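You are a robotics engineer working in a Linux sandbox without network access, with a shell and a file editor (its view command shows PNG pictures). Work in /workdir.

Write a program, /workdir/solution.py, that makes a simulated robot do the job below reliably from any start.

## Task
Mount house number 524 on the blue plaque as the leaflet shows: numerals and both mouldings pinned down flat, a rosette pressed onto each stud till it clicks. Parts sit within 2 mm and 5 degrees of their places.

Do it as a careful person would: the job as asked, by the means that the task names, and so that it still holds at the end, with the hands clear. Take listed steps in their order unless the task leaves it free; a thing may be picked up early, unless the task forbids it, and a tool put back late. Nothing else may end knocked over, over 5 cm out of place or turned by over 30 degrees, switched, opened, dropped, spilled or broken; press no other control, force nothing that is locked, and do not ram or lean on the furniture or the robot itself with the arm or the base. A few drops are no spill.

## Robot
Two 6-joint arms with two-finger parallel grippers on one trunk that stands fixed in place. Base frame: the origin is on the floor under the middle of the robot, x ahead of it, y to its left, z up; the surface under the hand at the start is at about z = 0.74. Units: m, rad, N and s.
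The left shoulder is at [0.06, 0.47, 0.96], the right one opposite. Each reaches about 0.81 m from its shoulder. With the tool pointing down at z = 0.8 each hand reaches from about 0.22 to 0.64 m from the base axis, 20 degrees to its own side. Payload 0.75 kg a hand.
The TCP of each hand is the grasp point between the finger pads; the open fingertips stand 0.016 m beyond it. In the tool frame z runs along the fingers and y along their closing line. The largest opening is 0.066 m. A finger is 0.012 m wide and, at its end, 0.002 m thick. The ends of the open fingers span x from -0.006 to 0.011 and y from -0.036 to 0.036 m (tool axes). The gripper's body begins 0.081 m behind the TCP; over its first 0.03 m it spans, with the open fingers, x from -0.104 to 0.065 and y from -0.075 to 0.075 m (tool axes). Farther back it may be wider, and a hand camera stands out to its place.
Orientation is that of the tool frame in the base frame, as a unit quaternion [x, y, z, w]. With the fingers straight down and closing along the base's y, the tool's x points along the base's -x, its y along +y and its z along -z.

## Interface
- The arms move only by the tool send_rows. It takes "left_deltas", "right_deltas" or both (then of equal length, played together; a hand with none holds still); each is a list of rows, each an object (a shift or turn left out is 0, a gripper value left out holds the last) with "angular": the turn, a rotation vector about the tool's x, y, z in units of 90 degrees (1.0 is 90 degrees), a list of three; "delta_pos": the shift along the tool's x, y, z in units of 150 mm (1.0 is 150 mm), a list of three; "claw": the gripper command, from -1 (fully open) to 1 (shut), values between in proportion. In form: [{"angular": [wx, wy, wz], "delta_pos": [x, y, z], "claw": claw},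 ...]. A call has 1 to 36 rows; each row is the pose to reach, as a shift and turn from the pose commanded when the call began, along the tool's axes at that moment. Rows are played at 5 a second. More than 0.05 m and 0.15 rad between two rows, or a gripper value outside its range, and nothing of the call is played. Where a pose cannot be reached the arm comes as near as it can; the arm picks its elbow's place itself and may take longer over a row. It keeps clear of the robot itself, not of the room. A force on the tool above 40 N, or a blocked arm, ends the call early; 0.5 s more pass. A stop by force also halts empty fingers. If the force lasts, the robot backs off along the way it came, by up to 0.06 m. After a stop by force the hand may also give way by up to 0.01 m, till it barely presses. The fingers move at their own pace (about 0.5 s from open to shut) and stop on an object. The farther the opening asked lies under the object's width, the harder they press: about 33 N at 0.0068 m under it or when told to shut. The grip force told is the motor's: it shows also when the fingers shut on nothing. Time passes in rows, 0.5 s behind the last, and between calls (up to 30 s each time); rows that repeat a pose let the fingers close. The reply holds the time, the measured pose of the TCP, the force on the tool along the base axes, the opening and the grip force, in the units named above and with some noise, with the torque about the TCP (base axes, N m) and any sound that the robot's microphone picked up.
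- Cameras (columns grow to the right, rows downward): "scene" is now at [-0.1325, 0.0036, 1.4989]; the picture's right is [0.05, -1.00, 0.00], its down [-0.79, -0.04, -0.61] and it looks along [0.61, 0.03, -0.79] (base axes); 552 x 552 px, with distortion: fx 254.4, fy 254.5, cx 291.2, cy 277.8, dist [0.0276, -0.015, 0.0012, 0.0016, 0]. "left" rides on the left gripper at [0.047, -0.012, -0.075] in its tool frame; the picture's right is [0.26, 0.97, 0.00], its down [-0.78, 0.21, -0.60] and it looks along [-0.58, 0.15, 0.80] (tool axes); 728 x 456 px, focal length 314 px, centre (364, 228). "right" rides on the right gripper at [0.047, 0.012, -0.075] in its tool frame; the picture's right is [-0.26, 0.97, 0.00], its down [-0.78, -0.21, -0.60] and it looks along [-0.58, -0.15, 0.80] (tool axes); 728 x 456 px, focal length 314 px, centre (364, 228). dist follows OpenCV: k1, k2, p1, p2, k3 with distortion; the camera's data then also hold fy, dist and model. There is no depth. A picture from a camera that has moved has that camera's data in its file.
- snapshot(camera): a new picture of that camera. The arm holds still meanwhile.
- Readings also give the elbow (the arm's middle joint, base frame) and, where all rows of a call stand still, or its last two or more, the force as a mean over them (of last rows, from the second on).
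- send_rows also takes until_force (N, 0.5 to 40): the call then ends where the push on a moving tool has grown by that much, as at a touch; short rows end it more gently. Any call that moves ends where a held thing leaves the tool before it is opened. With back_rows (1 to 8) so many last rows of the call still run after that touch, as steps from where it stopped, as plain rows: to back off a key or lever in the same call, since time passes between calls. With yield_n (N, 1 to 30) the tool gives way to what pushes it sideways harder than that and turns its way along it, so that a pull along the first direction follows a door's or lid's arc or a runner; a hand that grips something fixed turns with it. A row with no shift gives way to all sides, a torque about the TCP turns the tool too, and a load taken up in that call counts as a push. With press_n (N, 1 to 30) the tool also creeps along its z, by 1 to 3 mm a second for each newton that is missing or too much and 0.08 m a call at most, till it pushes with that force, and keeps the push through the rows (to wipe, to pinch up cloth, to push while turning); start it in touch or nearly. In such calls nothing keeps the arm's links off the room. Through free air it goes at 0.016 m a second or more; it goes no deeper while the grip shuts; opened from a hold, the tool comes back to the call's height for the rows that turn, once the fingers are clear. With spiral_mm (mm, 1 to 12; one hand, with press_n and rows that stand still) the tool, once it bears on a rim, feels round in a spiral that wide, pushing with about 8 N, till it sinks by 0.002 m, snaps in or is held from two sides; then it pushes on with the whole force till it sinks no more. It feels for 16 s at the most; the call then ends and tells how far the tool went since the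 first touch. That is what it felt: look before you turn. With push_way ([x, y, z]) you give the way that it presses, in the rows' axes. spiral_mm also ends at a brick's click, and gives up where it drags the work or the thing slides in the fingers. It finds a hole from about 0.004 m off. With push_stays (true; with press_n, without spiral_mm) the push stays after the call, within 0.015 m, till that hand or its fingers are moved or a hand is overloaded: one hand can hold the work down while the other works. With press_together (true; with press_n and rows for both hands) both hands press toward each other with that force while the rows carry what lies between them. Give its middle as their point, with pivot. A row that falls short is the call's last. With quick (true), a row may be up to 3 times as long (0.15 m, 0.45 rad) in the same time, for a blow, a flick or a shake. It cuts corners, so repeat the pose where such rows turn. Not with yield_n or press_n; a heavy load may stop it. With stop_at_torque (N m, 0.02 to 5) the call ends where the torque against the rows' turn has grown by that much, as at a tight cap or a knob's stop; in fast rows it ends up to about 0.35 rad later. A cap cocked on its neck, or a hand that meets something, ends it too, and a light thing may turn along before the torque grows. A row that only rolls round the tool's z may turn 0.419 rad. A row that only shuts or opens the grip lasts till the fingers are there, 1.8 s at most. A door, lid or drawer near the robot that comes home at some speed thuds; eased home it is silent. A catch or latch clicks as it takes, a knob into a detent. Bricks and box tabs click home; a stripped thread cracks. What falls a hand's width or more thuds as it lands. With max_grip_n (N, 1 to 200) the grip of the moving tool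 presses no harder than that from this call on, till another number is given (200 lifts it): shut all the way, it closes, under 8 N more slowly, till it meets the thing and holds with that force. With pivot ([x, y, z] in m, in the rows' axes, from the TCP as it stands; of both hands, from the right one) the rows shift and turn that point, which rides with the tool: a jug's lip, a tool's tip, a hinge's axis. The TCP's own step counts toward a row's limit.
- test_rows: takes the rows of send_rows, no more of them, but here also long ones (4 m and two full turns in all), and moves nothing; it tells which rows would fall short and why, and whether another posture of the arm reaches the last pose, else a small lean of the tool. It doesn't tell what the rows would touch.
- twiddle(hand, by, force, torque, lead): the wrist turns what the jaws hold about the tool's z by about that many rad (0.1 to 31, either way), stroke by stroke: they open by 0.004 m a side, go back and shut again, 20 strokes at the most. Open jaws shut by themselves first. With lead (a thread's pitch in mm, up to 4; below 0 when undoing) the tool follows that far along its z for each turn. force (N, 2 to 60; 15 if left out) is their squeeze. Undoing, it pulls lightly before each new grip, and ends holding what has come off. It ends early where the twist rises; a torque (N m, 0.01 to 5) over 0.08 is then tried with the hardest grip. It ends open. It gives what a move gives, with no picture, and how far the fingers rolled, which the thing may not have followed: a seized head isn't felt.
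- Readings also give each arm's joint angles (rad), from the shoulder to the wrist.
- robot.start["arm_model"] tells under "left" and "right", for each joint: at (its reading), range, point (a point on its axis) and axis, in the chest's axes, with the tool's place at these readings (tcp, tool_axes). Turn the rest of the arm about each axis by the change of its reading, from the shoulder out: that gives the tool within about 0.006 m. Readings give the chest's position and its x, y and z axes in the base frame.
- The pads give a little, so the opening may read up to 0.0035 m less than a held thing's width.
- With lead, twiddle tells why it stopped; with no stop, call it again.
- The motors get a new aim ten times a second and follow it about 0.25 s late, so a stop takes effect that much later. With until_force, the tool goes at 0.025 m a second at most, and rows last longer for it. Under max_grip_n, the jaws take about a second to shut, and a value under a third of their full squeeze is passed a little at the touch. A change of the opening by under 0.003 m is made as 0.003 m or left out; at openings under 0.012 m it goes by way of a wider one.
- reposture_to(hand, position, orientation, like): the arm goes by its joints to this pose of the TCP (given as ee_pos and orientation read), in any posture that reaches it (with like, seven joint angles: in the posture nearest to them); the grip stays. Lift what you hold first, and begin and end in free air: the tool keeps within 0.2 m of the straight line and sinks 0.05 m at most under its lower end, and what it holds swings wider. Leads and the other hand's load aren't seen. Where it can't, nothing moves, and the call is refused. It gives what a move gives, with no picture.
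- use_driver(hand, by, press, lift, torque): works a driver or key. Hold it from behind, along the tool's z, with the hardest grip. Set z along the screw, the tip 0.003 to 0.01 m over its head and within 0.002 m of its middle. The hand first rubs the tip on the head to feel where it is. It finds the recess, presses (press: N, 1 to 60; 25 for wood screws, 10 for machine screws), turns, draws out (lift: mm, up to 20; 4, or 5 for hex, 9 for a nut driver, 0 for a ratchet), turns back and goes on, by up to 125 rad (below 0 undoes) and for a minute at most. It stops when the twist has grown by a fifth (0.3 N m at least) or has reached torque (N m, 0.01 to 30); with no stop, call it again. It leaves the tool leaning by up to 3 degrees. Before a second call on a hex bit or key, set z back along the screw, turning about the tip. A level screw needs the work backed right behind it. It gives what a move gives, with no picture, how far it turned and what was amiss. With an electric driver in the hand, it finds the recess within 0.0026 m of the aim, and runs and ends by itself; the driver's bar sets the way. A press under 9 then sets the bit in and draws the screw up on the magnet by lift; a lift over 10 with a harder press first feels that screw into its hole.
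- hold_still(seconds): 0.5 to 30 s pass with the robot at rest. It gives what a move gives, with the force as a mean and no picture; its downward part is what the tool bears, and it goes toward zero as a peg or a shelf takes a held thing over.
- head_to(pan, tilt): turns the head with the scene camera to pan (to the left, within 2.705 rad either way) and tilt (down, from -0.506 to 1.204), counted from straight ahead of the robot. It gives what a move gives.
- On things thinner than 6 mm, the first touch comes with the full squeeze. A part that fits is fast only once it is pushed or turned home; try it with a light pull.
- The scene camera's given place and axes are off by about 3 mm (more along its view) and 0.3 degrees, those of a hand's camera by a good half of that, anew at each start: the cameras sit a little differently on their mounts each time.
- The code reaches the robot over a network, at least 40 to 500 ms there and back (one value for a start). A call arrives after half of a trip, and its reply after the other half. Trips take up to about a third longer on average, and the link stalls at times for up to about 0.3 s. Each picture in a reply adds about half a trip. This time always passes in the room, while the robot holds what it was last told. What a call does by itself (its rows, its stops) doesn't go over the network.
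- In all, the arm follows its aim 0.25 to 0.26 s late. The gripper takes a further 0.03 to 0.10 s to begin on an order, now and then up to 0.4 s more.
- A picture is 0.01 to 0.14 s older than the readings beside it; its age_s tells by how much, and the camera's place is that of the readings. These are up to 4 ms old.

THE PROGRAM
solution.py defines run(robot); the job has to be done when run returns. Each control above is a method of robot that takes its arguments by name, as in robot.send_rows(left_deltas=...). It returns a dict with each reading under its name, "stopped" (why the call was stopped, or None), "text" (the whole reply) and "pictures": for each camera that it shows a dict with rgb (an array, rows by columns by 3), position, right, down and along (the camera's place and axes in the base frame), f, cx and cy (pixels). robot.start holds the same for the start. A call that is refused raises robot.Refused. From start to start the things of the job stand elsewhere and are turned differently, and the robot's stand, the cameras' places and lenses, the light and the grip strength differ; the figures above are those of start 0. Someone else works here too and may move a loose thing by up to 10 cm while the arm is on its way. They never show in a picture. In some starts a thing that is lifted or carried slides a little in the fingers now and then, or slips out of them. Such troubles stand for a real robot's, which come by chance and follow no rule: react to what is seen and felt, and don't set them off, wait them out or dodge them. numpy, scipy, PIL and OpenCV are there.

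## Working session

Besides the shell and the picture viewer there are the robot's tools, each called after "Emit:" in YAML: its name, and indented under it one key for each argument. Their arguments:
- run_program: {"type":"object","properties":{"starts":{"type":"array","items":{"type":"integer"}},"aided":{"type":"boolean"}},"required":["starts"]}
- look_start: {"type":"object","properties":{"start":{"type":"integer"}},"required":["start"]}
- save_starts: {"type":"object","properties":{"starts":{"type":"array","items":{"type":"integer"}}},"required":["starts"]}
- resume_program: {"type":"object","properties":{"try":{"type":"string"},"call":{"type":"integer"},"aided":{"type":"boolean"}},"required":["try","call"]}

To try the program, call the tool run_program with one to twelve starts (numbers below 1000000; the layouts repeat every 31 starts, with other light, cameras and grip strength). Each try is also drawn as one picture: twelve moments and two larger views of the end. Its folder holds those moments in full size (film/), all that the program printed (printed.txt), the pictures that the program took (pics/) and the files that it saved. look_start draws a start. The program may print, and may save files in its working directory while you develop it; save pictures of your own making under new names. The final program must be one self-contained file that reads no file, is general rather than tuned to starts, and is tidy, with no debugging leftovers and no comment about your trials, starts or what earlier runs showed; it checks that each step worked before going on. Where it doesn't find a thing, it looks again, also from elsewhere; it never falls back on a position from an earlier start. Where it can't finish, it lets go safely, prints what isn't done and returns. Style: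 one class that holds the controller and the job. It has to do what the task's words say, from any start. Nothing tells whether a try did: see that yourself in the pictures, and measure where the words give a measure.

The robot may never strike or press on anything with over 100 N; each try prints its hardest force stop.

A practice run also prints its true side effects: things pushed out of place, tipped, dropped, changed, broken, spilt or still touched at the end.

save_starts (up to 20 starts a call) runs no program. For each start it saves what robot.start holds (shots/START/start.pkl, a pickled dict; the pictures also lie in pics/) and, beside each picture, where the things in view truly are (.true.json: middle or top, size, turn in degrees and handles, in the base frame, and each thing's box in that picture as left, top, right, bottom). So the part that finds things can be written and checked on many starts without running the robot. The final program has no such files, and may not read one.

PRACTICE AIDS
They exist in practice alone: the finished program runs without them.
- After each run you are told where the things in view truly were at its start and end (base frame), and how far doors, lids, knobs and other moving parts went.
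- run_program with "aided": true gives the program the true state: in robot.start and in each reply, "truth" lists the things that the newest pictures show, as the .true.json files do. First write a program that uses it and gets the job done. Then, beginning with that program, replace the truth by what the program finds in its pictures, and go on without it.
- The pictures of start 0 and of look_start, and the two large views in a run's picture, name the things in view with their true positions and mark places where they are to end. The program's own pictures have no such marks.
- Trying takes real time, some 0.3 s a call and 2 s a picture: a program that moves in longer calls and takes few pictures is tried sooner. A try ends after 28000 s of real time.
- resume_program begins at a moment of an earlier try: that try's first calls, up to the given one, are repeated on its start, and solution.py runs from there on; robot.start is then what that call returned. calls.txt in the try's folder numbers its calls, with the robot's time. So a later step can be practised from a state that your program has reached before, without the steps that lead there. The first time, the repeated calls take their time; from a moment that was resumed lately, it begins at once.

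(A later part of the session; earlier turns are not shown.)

```bash
cd /workdir; cat src/c_see.py
```

```text
    # ------------------------------------------------------------------ pictures

    @staticmethod
    def told_camera(picture):
        axes = np.array([picture["right"], picture["down"], picture["along"]]).T
        return pose(picture["position"], Rotation.from_matrix(axes).as_matrix())

    def look(self, camera):
        return self.make_view(camera, self.robot.snapshot(camera=camera)["pictures"][camera])

    def make_view(self, camera, picture):
        """An undistorted picture with its camera's pose and a mask of what the fingers leave free."""
        rgb, f, centre = picture["rgb"], picture["f"], np.array([picture["cx"], picture["cy"]])
        if picture.get("dist") is not None:
            lens = np.array([[f, 0, centre[0]], [0, picture.get("fy", f), centre[1]], [0, 0, 1]])
            ideal = np.array([[f, 0, centre[0]], [0, f, centre[1]], [0, 0, 1]])
            rgb = cv2.undistort(rgb, lens, np.array(picture["dist"], float), None, ideal)
        arm = self.arms.get(camera)
        view = SimpleNamespace(rgb=rgb.astype(np.float32), f=f, centre=centre, camera=self.told_camera(picture), arm=arm,
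                               free=np.pad(np.ones(np.subtract(rgb.shape[:2], 6), np.uint8), 3))
        if arm:
            view.q = self.joints(arm)
            view.camera = self.true_tool(arm, view.q) @ arm.mount
            view = self.without_fingers(view, self.gap(arm))
        return view

    def without(self, view, *bodies):
        """The view with convex bodies masked out, each given as its pose in the camera's frame and its points."""
        free = view.free.copy()
        for seen, points in bodies:
            points = points[carry(seen, points)[:, 2] > 0.01]
            if len(points):
                hull = cv2.convexHull(self.project(view, seen, points).round().astype(np.int32))
                cv2.fillConvexPoly(free, hull, 0)
                cv2.polylines(free, [hull], True, 0, 7)
        return SimpleNamespace(**{**vars(view), "free": free})

    def without_fingers(self, view, gap):
        return self.without(view, *[(inverse(view.arm.mount), (piece + [0, gap / 2, 0]) * [1, side, 1])
                                    for side in (1, -1) for piece in (BLADE, KNUCKLE)])

    def without_load(self, view):
        load = view.arm.load
        return self.without(view, (inverse(view.arm.mount) @ load.held, load.part.body)) if load else view

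    @staticmethod
    def project(view, seen, points):
        local = carry(seen, points)
        return local[..., :2] / np.maximum(local[..., 2:], 1e-3) * view.f + view.centre

    @staticmethod
    def sample(image, pixels):
        pixels = np.clip(pixels, -9, 9999).astype(np.float32)
        return cv2.remap(image, pixels[..., 0], pixels[..., 1], cv2.INTER_LINEAR)

    def top_view(self, view, seen, half, step):
        """The picture resampled on the plane z = 0 of a frame, its mask, and the place of each sample."""
        xs, ys = (np.arange(-n, n + 1) * step for n in np.round(np.array(half) / step))
        places = np.stack(np.broadcast_arrays(xs[None], ys[:, None], 0.0), -1)
        pixels = self.project(view, seen, places)
        return self.sample(view.rgb, pixels), self.sample(view.free, pixels) > 0, places

    def blank_view(self, arm):
        """What the hand's camera will have free, with the fingers open or round their load."""
        view = self.make_view(arm.hand, arm.first_picture)
        view.free[12:-12, 12:-12] = 1
        view.free = cv2.erode(view.free, np.ones((19, 19), np.uint8))
        return self.without_load(self.without_fingers(view, self.gap(arm) if arm.load else FULL_OPEN))

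    def clarity(self, view, cameras, points):
        """How well each of some points on the table would show from each of some camera poses, from 0 to 1."""
        rays = points - cameras[:, None, :3, 3]
        distance = np.linalg.norm(rays, axis=2)
        visible = self.sample(view.free, self.project(view, inverse(cameras), points)) > 0
        return visible * np.clip(-rays[..., 2] / distance * 3 - 1.1, 0, 1) * np.minimum(0.25 / distance, 1) ** 2

    def vantage(self, arm, points, worth, height, yaws=np.arange(0, 360, 45) * DEG):
        """An easy tool pose, with the fingertips so high above the table, that shows most of what is worth seeing."""
        x, y, yaw = (grid.ravel() for grid in np.meshgrid(np.arange(0.27, 0.66, 0.04), np.arange(-0.66, 0.67, 0.04), yaws))
        tools = np.vstack([flat(x, y, TABLE + height, yaw) @ pointing((0, 0, 0), 0, lean) for lean in (0, 0.3)])
        strain = self.strain(arm, tools)
        tools, strain = tools[strain < 2], strain[strain < 2]
        shown = self.clarity(self.blank_view(arm), tools @ arm.mount, points) @ worth
        turning = np.abs(wrap(heading(tools) - heading(self.true_tool(arm))))
        for best in np.argsort(-shown * (1 - 0.08 * strain - 0.03 * turning)):
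            if self.posture(arm, tools[best]) is not None:
                return tools[best]
        raise RuntimeError("no place to look from")

    # ------------------------------------------------------------------ fitting shapes to pictures

    def silhouette(self, view, seen, shape):
        """Points on the edges by which a shape shows against its background, their pixels and outward normals."""
        eye, outward, inward = inverse(seen)[:3, 3], -1, -shape.thick
        if shape.solid is not None:
            solid = shape.solid[carry(seen, shape.solid)[:, 2] > 0.01]
            solid = solid if len(solid) > 2 else shape.solid
            order = cv2.convexHull(self.project(view, seen, solid).astype(np.float32), returnPoints=False)[:, 0]
            start, end, outward = solid[order], solid[np.roll(order, -1)], 1
        elif shape.lines is not None:
            start, end = shape.lines[:, 0], shape.lines[:, 1]
        else:
            start = at_height(shape.outline, 0)
            if eye[2] < -THICK:
                start, outward, inward = at_height(shape.outline, -THICK), 1, shape.thick
            end = np.roll(start, -1, 0)
        counts = np.maximum(np.round(np.linalg.norm(end - start, axis=1) / shape.spacing), 1).astype(int)
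        edge = np.repeat(np.arange(len(start)), counts)
        share = np.concatenate([(np.arange(n) + 0.5) / n for n in counts])
        points, along = start[edge] + (end - start)[edge] * share[:, None], unit(end - start)[edge]
        if shape.thick:
            facing = ((eye - points)[:, :2] * along[:, [1, 0]] * [1, -1]).sum(1) > 0
            foot = points + [0, 0, inward]
            polygon, clear = (shape.outline / MM).astype(np.float32), facing.copy()
            for rise in (0.3, 0.65, 1.0):
                ray = (foot + (eye - foot) * rise * inward / (foot[0, 2] - eye[2])) / MM
                clear &= [cv2.pointPolygonTest(polygon, (x, y), False) < 0 for x, y, _ in ray]
            points, along = np.where(facing[:, None], foot, points)[clear | ~facing], along[clear | ~facing]
        pixels = self.project(view, seen, points)
        tangent = unit(self.project(view, seen, points + 1e-4 * along) - pixels)
        return points, pixels, outward * tangent[:, [1, 0]] * [1, -1]

    def find_edges(self, view, seen, shape, reach):
        """A shape's visible edge points, the pixels where the picture has those edges, their normals, and how plain they are."""
        points, pixels, normals = self.silhouette(view, seen, shape)
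        visible = np.all([self.sample(view.free, (pixels + k * normals)[None])[0] > 0 for k in (-2, 2)], axis=0)
        points, pixels, normals = points[visible], pixels[visible], normals[visible]
        if not visible.any():
            return points, pixels, normals, np.zeros(0)
        steps = np.arange(-reach - 3, reach + 3.1, 0.5)
        line = pixels[:, None] + steps[:, None] * normals[:, None]
        across = (normals[:, [1, 0]] * [1, -1])[:, None]
        profile = sum(self.sample(view.rgb, line + k * across) for k in (-1, 0, 1)) / 3
        slope = np.linalg.norm(ndimage.gaussian_filter1d(profile, 1.6, axis=1, order=1), axis=2)
        level = shape.cue(ndimage.gaussian_filter1d(profile, 1.2, axis=1))
        free = self.sample(view.free, line) > 0
        drop = (level[:, 2:-10] - level[:, 10:-2]) * free[:, 2:-10] * free[:, 10:-2]
        before, peak, after = slope[:, 5:-7], slope[:, 6:-6], slope[:, 7:-5]
        score = np.clip(drop, 0, 0.8) * (peak >= before) * (peak > after) * np.sqrt(peak)
        best = np.arange(len(pixels)), (score * np.exp(-(steps[6:-6] / reach) ** 2)).argmax(1)
        curve = np.minimum(before[best] + after[best] - 2 * peak[best], -1e-6)
        offset = steps[6:-6][best[1]] + np.clip(0.25 * (before[best] - after[best]) / curve, -0.5, 0.5)
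        plain = np.clip((drop[best] - 0.08) / 0.25, 0, 1) * (score[best] > 0)
        return points, pixels + offset[:, None] * normals, normals, plain

    @staticmethod
    def pixel_slopes(view, seen, points):
        """How the pixels of points move with a small shift and turn of their frame."""
        local = carry(seen, points)
        lens = np.zeros((len(points), 2, 3))
        lens[:, 0, 0] = lens[:, 1, 1] = 1
        lens[:, :, 2] = -local[:, :2] / local[:, 2:]
        shift = (lens * (view.f / local[:, 2, None, None])) @ seen[:3, :3]
        return np.concatenate([shift, np.cross(points[:, None], shift)], axis=2)

    def fit(self, pieces, guess, spread, reaches, marks=None, start=None):
        """Refines a thing's pose in the camera's frame on the edges of its pieces (view, shape, pose on the thing).

        A seventh unknown lets all edges swell a little, as light and blur make them do. The result tells what share
        of the edge points agree, and how many of them face each of the thing's four sides.
        """
        view, seen, swell = pieces[0][0], guess if start is None else start, 0.0
        stiffness = np.pad(np.linalg.inv(spread), (0, 1))
        for reach in reaches:
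            edges = []
            for masked, outline, place in pieces:
                points, found, normals, plain = self.find_edges(masked, seen @ place, outline, reach)
                edges.append((carry(place, points), found, normals, plain, np.full(len(points), outline.blur)))
            points, found, normals, plain, blur = (np.concatenate(column) for column in zip(*edges))
            for _ in range(4):
                misses = ((found - self.project(view, seen, points)) * normals).sum(1) - swell
                facing = (self.pixel_slopes(view, seen, points) * normals[:, :, None]).sum(1)
                miss, slopes = np.r_[misses, -swell], np.c_[np.pad(facing, ((0, 1), (0, 0))), np.ones(len(misses) + 1)]
                weight = np.r_[plain / (1 + (misses / (0.3 * reach)) ** 2) ** 2 / blur ** 2, 1 / 0.25 ** 2]
                if marks is not None:
                    off = marks[1] - self.project(view, seen, marks[0])
                    trust = 1 / (1 + (off ** 2).sum(1) / (0.5 * reach) ** 2) ** 2 / 0.25 ** 2
                    slopes = np.vstack([slopes, np.pad(self.pixel_slopes(view, seen, marks[0]).reshape(-1, 6), ((0, 0), (0, 1)))])
                    miss, weight = np.r_[miss, off.ravel()], np.r_[weight, np.repeat(trust, 2)]
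                info = (slopes.T * weight) @ slopes
                pull = (slopes.T * weight) @ miss - stiffness[:, :6] @ twist(inverse(guess) @ seen)
                step = np.linalg.solve(info + stiffness, pull)
                seen, swell = nudged(seen, step[:6]), swell + step[6]
        agree = (np.abs(misses) < 1.0) & (plain > 0.2)
        sides = (unit(facing[agree, :2]) @ np.array([(1, -1, 0, 0), (0, 0, 1, -1)]) > 0.6).sum(0)
        return SimpleNamespace(seen=seen, frame=view.camera @ seen, count=int(agree.sum()), shown=len(agree), sides=sides,
                               support=agree.sum() / max(len(agree), 1),
                               info=info[:6, :6] - np.outer(info[6, :6], info[6, :6]) / info[6, 6])

    def search(self, view, frame, half, shape, step, yaws, count=1):
        """The best matches of a shape's outline in the plane z = 0 of a frame: (score, pose), best first."""
        rgb, free, places = self.top_view(view, inverse(view.camera) @ frame, half, step)
        level = shape.colour(rgb) * free
        radius = int(np.linalg.norm(shape.outline, axis=1).max() / step + shape.border / step + 2)
        size = [fft.next_fast_len(n + 2 * radius, True) for n in free.shape]
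        spectra = [fft.rfft2(layer.astype(np.float32), size) for layer in (free, level, level ** 2)]
        best, best_yaw = np.full(free.shape, -1.0), np.zeros(free.shape)
        for yaw in yaws:
            corners = carry(flat(0, 0, 0, yaw), at_height(shape.outline, 0))[:, :2]
            body = np.zeros((2 * radius + 1,) * 2, np.uint8)
            cv2.fillPoly(body, [np.round((radius - corners / step) * 16).astype(np.int32)], 1, shift=4)
            window = cv2.distanceTransform(1 - body, cv2.DIST_L2, 3) <= shape.border / step
            kernels = [fft.rfft2(layer.astype(np.float32), size) for layer in (window, body)]
            area, total, squares, inner, product = (
                fft.irfft2(spectra[i] * kernels[k], size)[radius:radius + free.shape[0], radius:radius + free.shape[1]]
                for i, k in ((0, 0), (1, 0), (2, 0), (0, 1), (1, 1)))
            area = np.maximum(area, 1)
            scatter = np.maximum(squares - total ** 2 / area, 0) + 0.05 ** 2 * area
            score = (product - total * inner / area) / np.sqrt(scatter * np.maximum(inner - inner ** 2 / area, 1))
            score *= np.clip(1.6 * area / window.sum(), 0, 1) * (0.85 + 0.15 * inner / body.sum())
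            best_yaw[score > best] = yaw
            best = np.maximum(best, score)
        matches = []
        for _ in range(count):
            peak = np.unravel_index(best.argmax(), best.shape)
            match = flat(*places[peak], best_yaw[peak])
            matches.append((best[peak], frame @ match))
            apart = np.abs(carry(inverse(match), places)[..., :2])
            best[np.all(apart < np.abs(shape.outline).max(0) * 0.6 + 8 * MM, axis=2)] = -1
        return matches

    def calibrate_mount(self, arm):
        """Finds how the camera sits on the hand from the edges of the fingers in its picture."""
        view = self.make_view(arm.hand, arm.first_picture)
        view.free[3:-3, 3:-3] = 1
        edges = BLADE_EDGES + [0, self.gap(arm) / 2, 0]
        fingers = shape(darkness, lines=np.r_[edges, edges[:, ::-1] * [1, -1, 1]], spacing=2 * MM)
        found = self.fit([(view, fingers, np.eye(4))], inverse(arm.told_mount), doubt(1.5, 0.12, arm.told_mount),
                         (18, 12, 8, 5, 3, 2, 2))
        if found.support > 0.6:
            arm.mount = inverse(found.seen)

    # ------------------------------------------------------------------ tracking the plaque

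    def plaque(self, state=None):
        x, y, yaw = (self.state if state is None else state)[20:]
        return flat(x, y, FACE, yaw)

    def reset_plaque(self, frame, shift, turn):
        self.state[20:] = frame[0, 3], frame[1, 3], heading(frame)
        self.spread[20:], self.spread[:, 20:] = 0, 0
        self.loosen_plaque(shift, turn)

    def loosen_plaque(self, shift, turn):
        self.spread[20:, 20:] += np.diag(np.array([shift, shift, turn]) ** 2)

    def expected_plaque(self, view, state):
        """The plaque's pose in the camera's frame for a state, and how it changes with the state."""
        def seen(terms):
            return inverse(self.true_tool(view.arm, view.q, terms) @ view.arm.mount) @ self.plaque(terms)

        middle, slopes = seen(state), np.zeros((6, len(state)))
        for i in np.r_[view.arm.slot, 20:23]:
            slopes[:, i] = twist(inverse(middle) @ seen(state + 1e-5 * np.eye(len(state))[i])) / 1e-5
        return middle, slopes

    def uncovered(self, points):
        """Those of some points on the plaque that no mounted part covers."""
        pins = [carry(step.seat, pin)[:2] for step in self.steps if step.done for pin in step.part.pins]
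        return points[[all(np.linalg.norm(point[:2] - pin) > 3 * MM for pin in pins) for point in points]]

    def find_rings(self, view, seen):
        """Pixels of all that looks like a brass ring on the plaque's face."""
        step = 0.4 * MM
        rgb, free, places = self.top_view(view, seen, (0.15, 0.1), step)
        radius = np.hypot(*np.mgrid[-16:17, -16:17]) * step
        ring = cv2.GaussianBlur(((radius < 4.7 * MM) - 1.1 * (radius < 2.5 * MM)).astype(np.float32), (0, 0), 1.3)
        score = np.pad(cv2.matchTemplate(rgb[..., 0], ring, cv2.TM_CCOEFF_NORMED), 16)
        peaks = (score == ndimage.maximum_filter(score, 15)) & (score > 0.7) & ndimage.minimum_filter(free, 21)
        found = []
        for row, col in np.argwhere(peaks):
            lines = score[row, col - 1:col + 2], score[row - 1:row + 2, col]
            shift = [(a - c) / min(2 * (a + c - 2 * b), -1e-9) for a, b, c in lines]
            found.append(places[row, col] + np.r_[shift, 0] * step)
        return self.project(view, seen, np.array(found).reshape(-1, 3))

    def match_rings(self, view, holes, guess, spread):
        """Pairs the rings in a picture with the plaque's holes: the pose that this gives, and the pairs."""
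        pixels, stiffness = self.find_rings(view, guess), np.linalg.inv(spread)
        best = (0.0, guess, (holes[:0], pixels[:0]))
        for first in np.ndindex(len(holes), len(pixels)):
            pairs, seen = [first], guess
            while True:
                rings, found = (list(side) for side in zip(*pairs))
                slopes = self.pixel_slopes(view, seen, holes)
                used = slopes[rings].reshape(-1, 6) / 0.5
                unsure = np.linalg.inv(used.T @ used + stiffness)
                for _ in range(3):
                    miss = (pixels[found] - self.project(view, seen, holes[rings])).ravel() / 0.5
                    seen = nudged(seen, unsure @ (used.T @ miss - stiffness @ twist(inverse(guess) @ seen)))
                moved = twist(inverse(guess) @ seen)
                score = 14 * len(pairs) - moved @ stiffness @ moved - miss @ miss
                if score > best[0]:
                    best = (score, seen, (holes[rings], pixels[found]))
                off = pixels[None] - self.project(view, seen, holes)[:, None]
                gates = np.linalg.inv(slopes @ unsure @ slopes.transpose(0, 2, 1) + 0.8 ** 2 * np.eye(2))
                cost = np.einsum("rpi,rij,rpj->rp", off, gates, off)
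                cost[rings], cost[:, found] = np.inf, np.inf
                if score < -16 or cost.min() > 12:
                    break
                pairs.append(np.unravel_index(cost.argmin(), cost.shape))
        return best[1:]

    def measure_plaque(self, view):
        """Fits the plaque, by its rings, rim, studs and mounted numerals, to a hand's picture; None if that is not sure."""
        guess, slopes = self.expected_plaque(view, self.state)
        wobble = doubt(0.5, 0.15, inverse(view.arm.mount @ guess))
        spread = slopes @ self.spread @ slopes.T + wobble
        mounted = [step for step in self.steps if step.done]
        view = self.without_load(view)
        bare = self.without(view, *[(guess @ step.seat, step.part.body) for step in mounted])
        start, marks = self.match_rings(bare, self.uncovered(RINGS), guess, spread)
        pieces = ([(bare, PLAQUE, np.eye(4))] + [(bare, STUD, pose(stud)) for stud in self.uncovered(STUDS)]
                  + [(view, step.part.shape, step.seat) for step in mounted if step.part.shape.solid is None])
        rings = len(marks[0])
        found = self.fit(pieces, guess, spread, (4, 3, 2) if rings > 2 else (16, 11, 7, 5, 3, 2, 2), marks, start)
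        found.guess, found.spread, found.wobble = guess, spread, wobble
        found.evidence = found.count + 20 * rings
        lengthwise = rings > 0 or found.sides[:2].sum() >= 6
        sure = rings >= 5 or (found.evidence >= 50 and found.support >= (0.4 if rings > 2 else 0.6) and lengthwise)
        return found if sure else None

    def learn_from(self, view, found):
        """Brings the arm's errors and the plaque's pose into line with a measurement (an iterated Kalman step)."""
        info = np.linalg.solve(np.eye(6) + found.info @ found.wobble, found.info)
        stiffness = np.linalg.inv(found.spread)
        held_back = np.linalg.pinv(found.info + 1e-3 * stiffness) @ stiffness @ twist(inverse(found.guess) @ found.seen)
        state = self.state
        for _ in range(3):
            middle, slopes = self.expected_plaque(view, state)
            gain = self.spread @ slopes.T @ np.linalg.solve(np.eye(6) + info @ slopes @ self.spread @ slopes.T, info)
            state = self.state + gain @ (twist(inverse(middle) @ found.seen) + held_back + slopes @ (state - self.state))
        self.state = state
        self.spread = self.spread - gain @ slopes @ self.spread
        self.spread = (self.spread + self.spread.T) / 2
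        self.spread[view.arm.slot, view.arm.slot] += np.diag([0.5e-3] * 6 + [0] * 4) ** 2
        self.loosen_plaque(1 * MM, 0.25 * DEG)
        view.camera = self.true_tool(view.arm, view.q) @ view.arm.mount

    def sight_plaque(self, view):
        found = self.measure_plaque(view)
        if found:
            self.learn_from(view, found)
        return found is not None

    def settle_on_plaque(self, view, frame):
        """Measures the plaque from a rough pose, trying it both ways round."""
        before, tries = (self.state.copy(), self.spread.copy()), []
        for turn in (0, np.pi):
            self.reset_plaque(frame @ flat(0, 0, 0, turn), 7 * MM, 3 * DEG)
            found = self.measure_plaque(view)
            tries.append((found.evidence if found else 0, turn, found))
        worse, (evidence, turn, found) = sorted(tries, key=lambda entry: entry[0])
        if evidence < worse[0] + 25:
            self.state, self.spread = before
            return False
        self.reset_plaque(frame @ flat(0, 0, 0, turn), 7 * MM, 3 * DEG)
        self.learn_from(view, found)
        return True

    def survey(self):
        """Finds the trays and, roughly, the plaque with the head's camera; returns the plaque's pose."""
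        for arm in self.arms.values():
            self.park(arm)
        for pan in (None, 0.0, 0.4, -0.4):
            if pan is not None:
                self.now = self.robot.head_to(pan=pan, tilt=0.9)
            view = self.look("scene")
            score, frame = self.search(view, pose((0.45, 0, FACE)), (0.3, 0.55), PLAQUE, 5 * MM, np.arange(0, 180, 4) * DEG)[0]
            if score > 0.45:
                break
        else:
            raise RuntimeError("the plaque is not to be seen")
        for hand, tray in TRAYS.items():
            middle = pose((0.52, 0.75 * self.arms[hand].shoulder[1], TABLE + 0.012))
            self.trays[hand] = self.search(view, middle, (0.3, 0.3), tray, 5 * MM, np.arange(0, 180, 5) * DEG)[0][1]
        spread = doubt((10, 10, 0.1), (0.01, 0.01, 6))
        return self.fit([(view, PLAQUE, np.eye(4))], inverse(view.camera) @ frame, spread, (4, 3, 2)).frame

    def view_plaque(self, arm, rough, height, yaws=np.arange(0, 360, 45) * DEG):
        points = carry(rough, np.vstack([RINGS, RINGS, STUDS, at_height(BOARD, 0)]))
        self.travel(arm, self.vantage(arm, points, np.ones(len(points)), height, yaws))
        view = self.look(arm.hand)
        if arm.load:
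            self.check_load(view)
        return view

    def guess_plaque(self, view, near):
        """The plaque's rough pose in a view, from a mounted numeral or else from its outline; None if neither shows."""
        middle = pose(near[:3, 3])
        for step in [step for step in self.steps if step.done and step.part.shape.solid is None]:
            plane = raised(middle, step.seat[2, 3])
            frame = self.search(view, plane, (0.25, 0.25), step.part.shape, 2.5 * MM, np.arange(0, 360, 6) * DEG)[0][1]
            found = self.refine(view, step.part, frame, doubt((4, 4, 3), (1, 1, 4)))
            if found.support > 0.7 and found.count > 80:
                return found.frame @ inverse(step.seat)
        score, frame = self.search(view, middle, (0.3, 0.3), PLAQUE, 4 * MM, np.arange(0, 180, 3) * DEG)[0]
        return frame if score > 0.45 else None

    def find_plaque(self, arm, rough=None):
        """Looks for the plaque where it should be, then round about, then with the head, till it is measured."""
        for attempt, height in enumerate((0.11, 0.15, 0.13, 0.09, 0.17, 0.12)):
            if attempt in (2, 4):
                rough = self.survey()
            near = self.plaque() if rough is None else rough
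            view = self.view_plaque(arm, near, height)
            if rough is None and self.sight_plaque(view):
                return
            guess = self.guess_plaque(self.without_load(view), near)
            rough = rough if guess is None else guess
            if rough is not None and self.settle_on_plaque(view, rough):
                return
        raise RuntimeError("the plaque could not be measured")

    def calibrate(self, arm, rough=None):
        """Learns an arm's errors from several views of the plaque, once."""
        if arm.calibrated:
            return
        self.find_plaque(arm, rough)
        first = heading(self.true_tool(arm) @ FINGERS_DOWN)
        for height, turn in ((0.08, 60), (0.15, -50), (0.07, 0)):
            yaws = first + (turn + np.array([-15, 0, 15])) * DEG
            self.sight_plaque(self.view_plaque(arm, self.plaque(), height, yaws))
        arm.calibrated = True
```

```bash
cd /workdir; sed -n 1,400p src/d_job.py
```

```text
    # ------------------------------------------------------------------ drawing the plaque within reach

    def clearance_map(self, extra):
        """A function that tells how far points on the table lie from the trays, the robot's base and a further spot."""
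        cell, corner = 5 * MM, np.array([0.0, -0.9])
        free = np.zeros((361, 201), np.uint8)
        free[:, int(TABLE_FREE[0] / cell):int(TABLE_FREE[1] / cell)] = 1
        things = [carry(frame, at_height(TRAYS[hand].outline, 0))[:, :2] for hand, frame in self.trays.items()]
        for outline in things + [extra]:
            cv2.fillConvexPoly(free, cv2.convexHull(np.round((outline - corner) / cell).astype(np.int32)), 0)
        distance = (cv2.distanceTransform(free, cv2.DIST_L2, 3) - cv2.distanceTransform(1 - free, cv2.DIST_L2, 3)) * cell
        return lambda points: self.sample(distance, (points[..., :2] - corner) / cell)

    @staticmethod
    def dragged(plaques, studs, shifts):
        """Where plaques end when each is drawn by a stud, about which it is free to turn."""
        places, yaws = carry(plaques, studs[:, None])[:, 0], heading(plaques)
        bearing, radius = np.arctan2(studs[:, 1], studs[:, 0]), np.linalg.norm(studs, axis=1)
        for _ in range(12):
            across = np.cos(yaws + bearing) * shifts[:, 1] - np.sin(yaws + bearing) * shifts[:, 0]
            yaws = yaws + across / 12 * radius / (radius ** 2 + DRAG_RADIUS ** 2)
        return flat(*(places + shifts).T, yaws) @ flat(*(-studs).T, 0)

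    @staticmethod
    def poking(arm, point, lean=None):
        """Tool pose that faces away from the shoulder with the fingertips at a point, leaning as little as it can."""
        away = (point - arm.shoulder)[:2]
        if lean is None:
            lean = np.arcsin(np.clip((np.linalg.norm(away) - 0.565) / 0.216, 0, 0.65))
        return pointing(point, np.arctan2(away[1], away[0]), lean)

    def strokes(self, plaques, clearance):
        """All strokes that may follow some poses of the plaque: whence, arm, stud, shift, outcome and cost; or None."""
        arms, studs = [arm for arm in self.arms.values() if not arm.load], self.uncovered(STUDS)
        shifts = np.vstack([at_height(circle(length), 0) for length in (0.04, 0.08, 0.12, 0.17, 0.23)])
        whence, arm, stud, shift = np.indices((len(plaques), len(arms), len(studs), len(shifts))).reshape(4, -1)
        start = carry(plaques, studs)[whence, stud]
        ends = np.array([start, start + shifts[shift]])
        reach = np.linalg.norm((ends - np.array([each.shoulder for each in arms])[arm])[..., :2], axis=2)
        able = (reach.max(0) < 0.64) & (reach.min(0) > 0.36) & (ends[..., 0].min(0) > TABLE_FREE[0] + 0.055)
        if not able.any():
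            return None
        whence, arm, stud, shift = whence[able], arm[able], studs[stud[able]], shifts[shift[able]]
        cost = 1 + 3 * np.linalg.norm(shift, axis=1) + (np.maximum(reach.max(0)[able] - 0.57, 0) / 0.06) ** 2
        margin = np.minimum(clearance(carry(plaques, RIM)).min(1), 0.02)[whence]
        for share in (0.25, 0.5, 0.75, 1):
            outcome = self.dragged(plaques[whence], stud, share * shift)
            cost += (np.maximum(margin - clearance(carry(outcome, RIM)).min(1), 0) / 0.012) ** 2
        return whence, [arms[i] for i in arm], stud, shift, outcome, cost

    def placing_strain(self, step, plaques, tools):
        """Strain of placing a part, for each pose of the plaque, each tool pose on the part and each way round."""
        seats = step.seat @ flat(0, 0, 0, step.part.turns)
        return self.strain(step.arm, plaques[:, None, None] @ (seats @ tools[:, None]))

    def hardship(self, step, picking, plaques):
        """For poses of the plaque: the strain of a step, given that of its grips at picking, and that of the steps soon after."""
        def least(later, picking=None):
            count = later.part.usual.sum() // len(later.part.turns)
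            extra = 0 if picking is None else picking.reshape(-1, count).min(0) - picking.min()
            return (self.placing_strain(later, plaques, later.part.grips[:count]).min(2) + extra).min(1)

        rest = [np.minimum(least(later), 4) for later in self.steps
                if later is not step and not later.done and later.part.hand == step.part.hand]
        return np.minimum(least(step, picking), 8 + 20 * self.distance(step.arm, plaques @ step.seat)), sum(rest)

    def plan_stroke(self, step, lying, picking):
        """The first of up to two strokes that ease the coming steps most, or None if the plaque lies well enough."""
        plaques = self.plaque()[None]
        now, later = self.hardship(step, picking, plaques)
        if now[0] < 1.2 or not len(self.uncovered(STUDS)):
            return None
        clearance = self.clearance_map(carry(lying, step.part.body)[:, :2])
        best, choice, spent, firsts = (2 * now + later)[0] - 0.3, None, np.zeros(1), None
        for _ in range(2):
            strokes = self.strokes(plaques, clearance)
            if not strokes:
                break
            whence, arms, studs, shifts, plaques, cost = strokes
            firsts = [firsts[i] for i in whence] if firsts else list(zip(arms, studs, shifts))
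            now, later = self.hardship(step, picking, plaques)
            spent = spent[whence] + cost
            total = spent + 2 * now + later
            if total.min() < best:
                best, choice = total.min(), firsts[total.argmin()]
            keep = np.argsort(total)[:30]
            plaques, spent, firsts = plaques[keep], spent[keep], [firsts[i] for i in keep]
        return choice

    def drag(self, arm, stud, shift):
        """Draws the plaque over the table by a stud."""
        self.calibrate(arm)
        start = carry(self.plaque(), stud)
        lean = max(np.arccos(-self.poking(arm, point)[2, 2]) for point in (start, start + shift))

        def at(height, share=0.0):
            return self.poking(arm, carry(self.plaque(), stud) + share * shift + (0, 0, height + 5 * MM * np.sin(lean)), lean)

        self.travel(arm, at(0.035))
        if not self.sight_plaque(self.look(arm.hand)):
            self.find_plaque(arm)
            if np.linalg.norm(carry(self.plaque(), stud) - start) > 0.01:
                return
            self.travel(arm, at(0.035))
        self.move(arm, at(0.014), stride=0.004, ease=True, learn=True, opening=0.028)
        self.creep(arm, at(-2 * MM), learn=False)
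        self.sink_to(arm, at(1 * MM))
        if self.push(arm) > TOUCH:
            self.relax(arm)
        self.set_fingers(arm, 0)
        before = self.true_tool(arm)
        try:
            if abs(self.gap(arm) - STUD_WIDTH) > 2 * MM:
                raise RuntimeError("the stud was missed")
            count = int(np.ceil(np.linalg.norm(shift) / 0.02))
            self.move(arm, *[at(-3 * MM, share) for share in np.arange(1, count + 1) / count], stride=0.008)
            self.relax(arm)
        finally:
            went = (carry(self.true_tool(arm), TIP) - carry(before, TIP)) * (1, 1, 0)
            self.reset_plaque(self.dragged(self.plaque()[None], stud[None], went[None])[0], 0.006, 0.08)
        self.set_fingers(arm, 0.028)
        self.find_plaque(arm)

    # ------------------------------------------------------------------ finding and taking a part

    def refine(self, view, part, frame, spread, reaches=(14, 10, 7, 5, 3, 2, 2)):
        """Fits a part that lies at about a pose; the result's spread serves as that of the next look."""
        found = self.fit([(view, part.shape, np.eye(4))], inverse(view.camera) @ frame, spread, reaches)
        if part.other_shape and found.support < (0.8 if part is MOULDING else 0.55):
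            other = self.fit([(view, part.other_shape, np.eye(4))], inverse(view.camera) @ frame, spread, reaches)
            found = other if other.support > found.support + 0.15 else found
        found.spread = np.linalg.inv(np.linalg.inv(spread) + found.info / 6) + doubt(0.7, 0.25)
        return found

    def is_on_plaque(self, frame):
        return np.all(np.abs(carry(inverse(self.plaque()), frame[:3, 3])[:2]) < BOARD.max(0))

    def is_spoken_for(self, part, frame):
        """Whether a part fitted at a pose is rather the hanger or a mounted part. An unlike part may lie on top of that."""
        middle = carry(inverse(self.plaque()) @ frame, np.array([0, 0, part.body[:, 2].min() / 2]))
        taken = [(step.seat[:3, 3], step.part.shape.outline, np.inf if step.part is part else 1 * MM)
                 for step in self.steps if step.done and step.part.shape.colour is part.shape.colour]
        return any(np.all(np.abs(middle - top)[:2] < np.abs(outline).max(0) + 8 * MM) and middle[2] < top[2] + above
                   for top, outline, above in taken + [(HANGER, circle(0.008), np.inf)])

    def is_orange(self, view, part, found):
        """Whether most of what lies within a fitted outline is too red to be gold."""
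        pixels = self.project(view, found.seen, 0.6 * part.body + 0.4 * part.body.mean(0))[None]
        red, green, blue = np.log(self.sample(view.rgb, pixels)[self.sample(view.free, pixels) > 0] + 12).T
        return 2 * (red - green > 0.33 * np.maximum(red - blue, 0.3)).sum() > len(red)

    def marks_shown(self, view, part, found):
        """How well the marks on a part's underside bear out a fitted pose; below 0 if they should show and do not."""
        if inverse(found.seen)[2, 3] > part.body[:, 2].min():
            view = self.without(view, (found.seen, part.body))
        fits = [self.fit([(view, mark, np.eye(4))], found.seen, doubt((1, 0.7, 0.7), 0.01), (5, 3, 2)) for mark in part.marks]
        return min(sum(each.count - 0.25 * each.shown for each in fits) / 15, 1)

    def pins_stand_up(self, view, found):
        """Whether a moulding that is fitted with its back upwards shows the grey spot of a pin on its gold."""
        rgb, free, places = self.top_view(view, found.seen @ pose((0, 0, -THICK - 2 * MM)), (0.135, 0.012), 0.5 * MM)
        level = lustre(cv2.GaussianBlur(rgb, (0, 0), 1.5)) * free
        around = np.maximum(ndimage.grey_closing(level, (15, 1)), ndimage.grey_closing(level, (1, 25)))
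        near_pin = np.all(np.abs(np.abs(places) - (0.095, 0, 0)) < (0.015, 2.2 * MM, 1), axis=2)
        return found.frame[2, 2] < -0.7 and (free & near_pin & (level < np.minimum(around - 0.35, 0.45))).sum() >= 10

    def find_ends(self, view, frame, spread, *reaches):
        """The pose of a moulding, slid along itself to where its ends show best."""
        fits = [self.refine(view, MOULDING, frame @ pose((x * MM, 0, 0)), spread, *reaches) for x in (0, -13, 13, -26, 26)]
        return max(fits, key=lambda found: found.support + 0.025 * np.minimum(found.sides[:2], 5).sum()).frame

    def recognise(self, view, part, frame, spread, *reaches, attitudes=None):
        """Fits a part that may have fallen, in each of its attitudes; returns the one that the picture bears out best."""
        middle, fits = pose((0, 0, part.body[:, 2].min() / 2)), []
        if part is MOULDING and not attitudes:
            frame = self.find_ends(view, frame, spread, *reaches)
        for turn in attitudes or part.attitudes:
            change = middle @ pose(turn=np.multiply(turn, DEG)) @ inverse(middle)
            back = adjoint(inverse(change))
            found = self.refine(view, part, frame @ change, back @ spread @ back.T, *reaches)
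            marks = 1 if part is MOULDING and self.pins_stand_up(view, found) else self.marks_shown(view, part, found)
            found.rank, found.change = found.support + 0.5 * marks + 0.06 * (found.frame[2, 2] - np.any(turn)), change
            fits.append(found)
        return max(fits, key=lambda found: found.rank)

    def tilted_matches(self, view, part, frame):
        """The best matches of a numeral's face or back, at any tilt, near a pose."""
        planes = [flat(*frame[:3, 3], yaw) @ pose(turn=(0, tilt, 0)) for tilt in np.array([0, 22, 44, 90, 140, 160, 180]) * DEG
                  for yaw in np.linspace(0, 2 * np.pi, 1 + round(12 * np.sin(tilt)), endpoint=False)]
        ray, matches = unit(view.camera[:3, 3] - frame[:3, 3]), []
        for plane in planes:
            if abs(plane[:3, 2] @ ray) > 0.35:
                score, match = self.search(view, plane, (0.065, 0.065), part.shape, 2.5 * MM, np.arange(0, 360, 9) * DEG)[0]
                matches.append((score, match @ pose((0, 0, THICK * (plane[:3, 2] @ ray < 0)))))
        return [match for score, match in sorted(matches, key=lambda entry: -entry[0])[:5] if score > 0.5]

    def spot(self, view, step, middle, half):
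        """A step's part around a place in a view, or None. Of several, it is the fallen one or the one hardest to reach."""
        part, fallen = step.part, step.fallen
        is_solid = part.shape.solid is not None
        radius = np.linalg.norm(part.shape.outline, axis=1).max()
        yaws = np.arange(0, 2 * np.pi / len(part.turns), 4 * MM / radius)
        plane = pose((*middle[:2], (TABLE + 16 * MM if fallen else part.rest) - 4 * MM * is_solid))
        finds = []
        for score, frame in self.search(view, plane, (half, half), part.shape, 2 * MM, yaws, 7):
            ray = unit(view.camera[:3, 3] - frame[:3, 3])
            higher = pose(ray / ray[2] * (FACE - TRAY_FLOOR)) @ frame
            frame = raised(higher if self.is_on_plaque(higher) else frame, 4 * MM * is_solid)
            unlikely = score < (0.4 if fallen else 0.5) or frame[0, 3] > TABLE_FREE[1] + 0.07
            if unlikely or self.is_spoken_for(part, raised(frame, 0.02 * fallen)):
                continue
            for guess in self.tilted_matches(view, part, frame) if fallen and not is_solid else [frame]:
                depth = np.r_[ray @ guess[:3, :3], 0, 0, 0] * 8 * MM
                spread = doubt((4, 4, 1), 5 if fallen else (0.5, 0.5, 2) if is_solid else (3, 3, 4)) + np.outer(depth, depth)
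                found = (self.recognise if fallen else self.refine)(view, part, guess, spread, (8, 6, 4, 3, 2, 2))
                found.rank = found.support + (0.15 * (found.sides.min() >= 2) if fallen and part is not MOULDING else score)
                if fallen and is_solid and step.last_seen is not None:
                    away = np.linalg.norm((carry(found.frame, part.body) - step.last_seen)[:, :2], axis=1).min()
                    found.rank -= min(3 * away, 0.5)
                mistaken = self.is_spoken_for(part, found.frame) or (is_solid and self.is_orange(view, part, found))
                if found.support > 0.6 and not mistaken:
                    finds.append(found)
        best = max(finds, key=lambda found: found.rank, default=None)
        if fallen or not is_solid:
            return best
        slack = 0.4 if part is MOULDING else 0.25
        rivals = [found for found in finds if min(found.support - 1.1, found.rank - best.rank) > -slack]
        return max(rivals, key=lambda found: self.distance(view.arm, found.frame), default=best)

    def locate(self, step):
        """Looks for a step's part: first where it was last seen and in its tray, then all over the table with both hands."""
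        home = self.arms[step.part.hand]
        x, y = np.meshgrid(np.arange(0.24, 0.78, 0.03), np.arange(-0.69, 0.7, 0.03))
        places = np.c_[x.ravel(), y.ravel(), np.full(x.size, step.part.rest)]
        in_tray = np.all(np.abs(carry(inverse(self.trays[home.hand]), places))[:, :2] < TRAYS[home.hand].outline[2], axis=1)
        worth = 1.0 * (places[:, 1] * np.sign(home.shoulder[1]) > -0.3) + 0.1 + 20 * in_tray
        if step.last_seen is not None:
            worth += 100 * np.exp(-(np.linalg.norm((places - step.last_seen)[:, :2], axis=1) / 0.07) ** 2)
        for attempt in range(16):
            arm = self.partner(home) if attempt // 4 % 2 and attempt > 5 else home
            step.fallen |= attempt >= 3
            self.calibrate(arm)
            yaws = np.array([-25, 0, 25] if attempt < 3 else range(0, 360, 45)) * DEG
            self.travel(arm, self.vantage(arm, places, worth, (0.16, 0.19, 0.13)[attempt % 3], yaws))
            view = self.look(arm.hand)
            found = self.spot(view, step, carry(view.camera, np.array([0, -0.03, 0.28])), 0.28)
            if found:
                return found
            worth *= 1 - 0.85 * self.clarity(self.without_fingers(view, FULL_OPEN - 0.016), view.camera[None], places)[0]
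        raise RuntimeError("the part is not to be found")

    def picking_strain(self, arm, part, lying):
        """Strain of each grip on a part at a pose; more if it is unusual, needs a handover, spans a rim or has missed."""
        tools = lying @ part.grips
        strain = self.strain(arm, tools) + 1.5 * ~part.usual + 5 * ~part.from_above
        for frame, outline in [(self.plaque(), BOARD)] + [(self.trays[hand], TRAYS[hand].outline) for hand in TRAYS]:
            local = inverse(frame) @ tools
            beyond = (np.abs(carry(local, TIP)[:, :2]) - outline.max(0)) / 0.022
            strain += 4 * (beyond.max(1) < 1.5) * (np.exp(-beyond ** 2) * np.abs(local[:, :2, 1])).sum(1)
        for missed in self.missed_grips:
            apart = np.linalg.norm(carry(tools, TIP) - carry(missed, TIP), axis=1)
            strain += 2.5 * ((apart < 0.012) & (np.abs(tools[:, :3, 1] @ missed[:3, 1]) > 0.9))
        return strain

    def choose_arms(self, step, lying):
        """Settles which arm is to place a part; returns the arm that is to take it and its grips' strain for placing it."""
        part = step.part
        options = [(self.picking_strain(arm, part, lying), arm) for arm in self.arms.values()]
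        strain, taker = min(options, key=lambda option: option[0].min() + 3 * (option[1].hand != part.hand))
        if not np.isfinite(strain.min()):
            raise RuntimeError("the part lies out of reach")
        direct = part.from_above[strain.argmin()]
        step.arm = taker if direct else self.partner(taker)
        return taker, strain[part.from_above] if direct else np.zeros(part.from_above.sum())

    def choose_grip(self, arm, step, lying):
        """The number of the grip that is easiest both for taking and for placing a part; after setbacks, another easy one."""
        part = step.part
        cost = self.picking_strain(arm, part, lying)
        if arm is step.arm:
            cost += np.where(part.from_above, self.placing_strain(step, self.plaque()[None], part.grips)[0].min(1), np.inf)
        else:
            for number in np.flatnonzero(np.isfinite(cost)):
                cost[number] += self.crowding(part, part.grips[number], part.widths[number]).min()
        cost += 0.3 * step.setbacks * np.random.default_rng(step.setbacks).random(len(cost))
        for best in np.argsort(cost)[:np.isfinite(cost).sum()]:
            if all(self.posture(arm, raised(lying @ part.grips[best], height)) is not None for height in (0, 0.06)):
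                return best
        raise RuntimeError("no grip reaches both the part and its place")

    def peek(self, arm, part, lying, grip):
        """A pose over a part, turned as for gripping it, from which all of it shows."""
        back, height = (grid.ravel() for grid in np.meshgrid(np.arange(0, 0.17, 0.015), (0.035, 0.06, 0.09)))
        tool = lying @ grip
        along = unit(tool[:2, 0])
        tools = flat(back * along[0], back * along[1], height, 0) @ tool
        shown = (self.clarity(self.blank_view(arm), tools @ arm.mount, carry(lying, 1.15 * part.body)) > 0).mean(1)
        order = np.argsort(back + 2 * height - 2 * shown + 0.02 * self.strain(arm, tools))
        return next((tools[i] for i in order if self.posture(arm, tools[i]) is not None), raised(tool, 0.035))

    @staticmethod
    def levelled(frame):
        """A measured pose, set level if it is nearly so."""
        return flat(*frame[:3, 3], heading(frame)) if frame[2, 2] > np.cos(4 * DEG) else frame

    def pick(self, arm, step, found, leeway):
        """Closes in on a part, looking twice more, takes it and lifts it. If it lies far otherwise than thought, returns how."""
        part, rough = step.part, found
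        choice = self.choose_grip(arm, step, self.levelled(rough.frame))
        grip, width = part.grips[choice], part.widths[choice]
        self.travel(arm, self.peek(arm, part, self.levelled(rough.frame), grip))
        view = self.look(arm.hand)
        found = (self.recognise if step.fallen else self.refine)(view, part, rough.frame, rough.spread + doubt(2, 0.4))
        if found.support < 0.7 or found.sides.min() < 2:
            found = self.spot(view, step, rough.frame[:3, 3], 0.16)
            if not found or (found.sides[:2].min() if step.setbacks < 2 else found.sides[:2].max()) < 2:
                raise RuntimeError("the part is no longer where it was")
        found.frame = max(found.frame @ flat(0, 0, 0, part.turns), key=lambda frame: (frame * rough.frame)[:3, :3].sum())
        if np.linalg.norm(twist(inverse(rough.frame) @ found.frame) * [1, 1, 1, 0.07, 0.07, 0.07]) > leeway:
            return found
        step.last_seen = found.frame[:3, 3]

        def above(height):
            tool = self.levelled(found.frame) @ grip
            return pose(height * unit((0, 0, 1) - tool[2, 1] * tool[:3, 1])) @ tool

        self.move(arm, above(0.034), stride=0.012)
        self.move(arm, above(0.02), stride=0.003, ease=True, learn=True)
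        found = self.refine(self.look(arm.hand), part, found.frame, found.spread)
        if found.support < 0.6:
            raise RuntimeError("the part is no longer where it was")
        lying = self.levelled(found.frame)
        for margin in (part.margins[int(self.is_on_plaque(lying))], 5 * MM):
            self.move(arm, above(0), stride=0.003, ease=True, learn=True, opening=width + margin)
            self.sink_to(arm, above(0))
            if self.true_tool(arm)[2, 3] < above(3.5 * MM)[2, 3]:
                break
            self.move(arm, raised(self.true_tool(arm), 4 * MM), ease=True, opening=width + 5 * MM)
        self.take_hold(arm, part, lying, choice)
        self.rise(arm)
        view = self.look(arm.hand)
        if part is MOULDING and abs(self.gap(arm) - width) < 3 * MM:
            self.correct_roll(view)
        self.check_load(view)
        return None

    def correct_roll(self, view):
        """Settles which side of a held moulding is up, by its pins and by the fingers' gap: it is wider than it is thick."""
        arm, load = view.arm, view.arm.load
        rolled = (self.gap(arm) < 10.4 * MM) != (load.width < 10.4 * MM)
        turns = MOULDING.attitudes[int(rolled)::2]
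        found = self.recognise(view, MOULDING, self.true_tool(arm) @ load.held, doubt((3, 1, 1), 1), attitudes=turns)
        if found.support < 0.3 and not rolled:
            return
        load.origin, load.held, load.taken = load.origin @ found.change, load.held @ found.change, load.held @ found.change
        load.width, load.from_above = self.gap(arm), load.held[2, 2] < -0.7

    def take_hold(self, arm, part, frame, choice):
        """Shuts the fingers on a part at a pose and checks that they have it."""
        grip, width = part.grips[choice], part.widths[choice]
        self.set_fingers(arm, 0)
        if abs(self.gap(arm) - width) > 3.5 * MM:
            self.missed_grips.append(frame @ grip)
            raise RuntimeError("the grip missed the part")
        miss = twist(inverse(self.true_tool(arm)) @ frame @ grip) * [1, 0, 1, 0, 1, 0]
        held = nudged(np.eye(4), miss) @ inverse(grip)
        arm.load = SimpleNamespace(part=part, width=width, from_above=part.from_above[choice], held=held, taken=held,
                                   origin=frame, unseen=0, setbacks=0)

    def check_load(self, view):
        """Measures how the part sits in the fingers; it may have slid between the pads."""
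        arm = view.arm
        load, part = arm.load, arm.load.part
        if self.gap(arm) < load.width / 2:
            raise RuntimeError("the part has slipped out of the fingers")

        def attempt(start, millimetres, degrees):
            spread = doubt(millimetres, degrees, inverse(start) @ pose(TIP - (0, 0, 3 * MM)))
            return self.refine(view, part, self.true_tool(arm, view.q) @ start, spread)

        def merit(found):
            return found.support + 0.15 * (found.sides[:2].max() >= 2)

        found = attempt(load.taken, *part.loose)
        if merit(found) < 0.95:
            starts = [pose(TIP + (x * MM, 0, z * MM), (0, turn * DEG, 0)) @ pose(-TIP) @ load.taken
                      for x, z in ((0, 0), (-6, 0), (6, 0), (0, 4), (0, -4)) for turn in (0, -7, 7, -16, 16)]
            slid = max((attempt(start, *part.loose) for start in starts), key=merit)
            if slid.support > 0.55 and merit(slid) > merit(found) + 0.1:
                found, load.taken = slid, arm.mount @ slid.seen
        if found.support > 0.45:
            load.held, load.unseen = arm.mount @ found.seen, 0
            return
        load.unseen += 1
        if load.unseen >= 3:
            raise RuntimeError("the part cannot be made out in the fingers")

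    # ------------------------------------------------------------------ turning a fallen part up, from hand to hand

    @staticmethod
```

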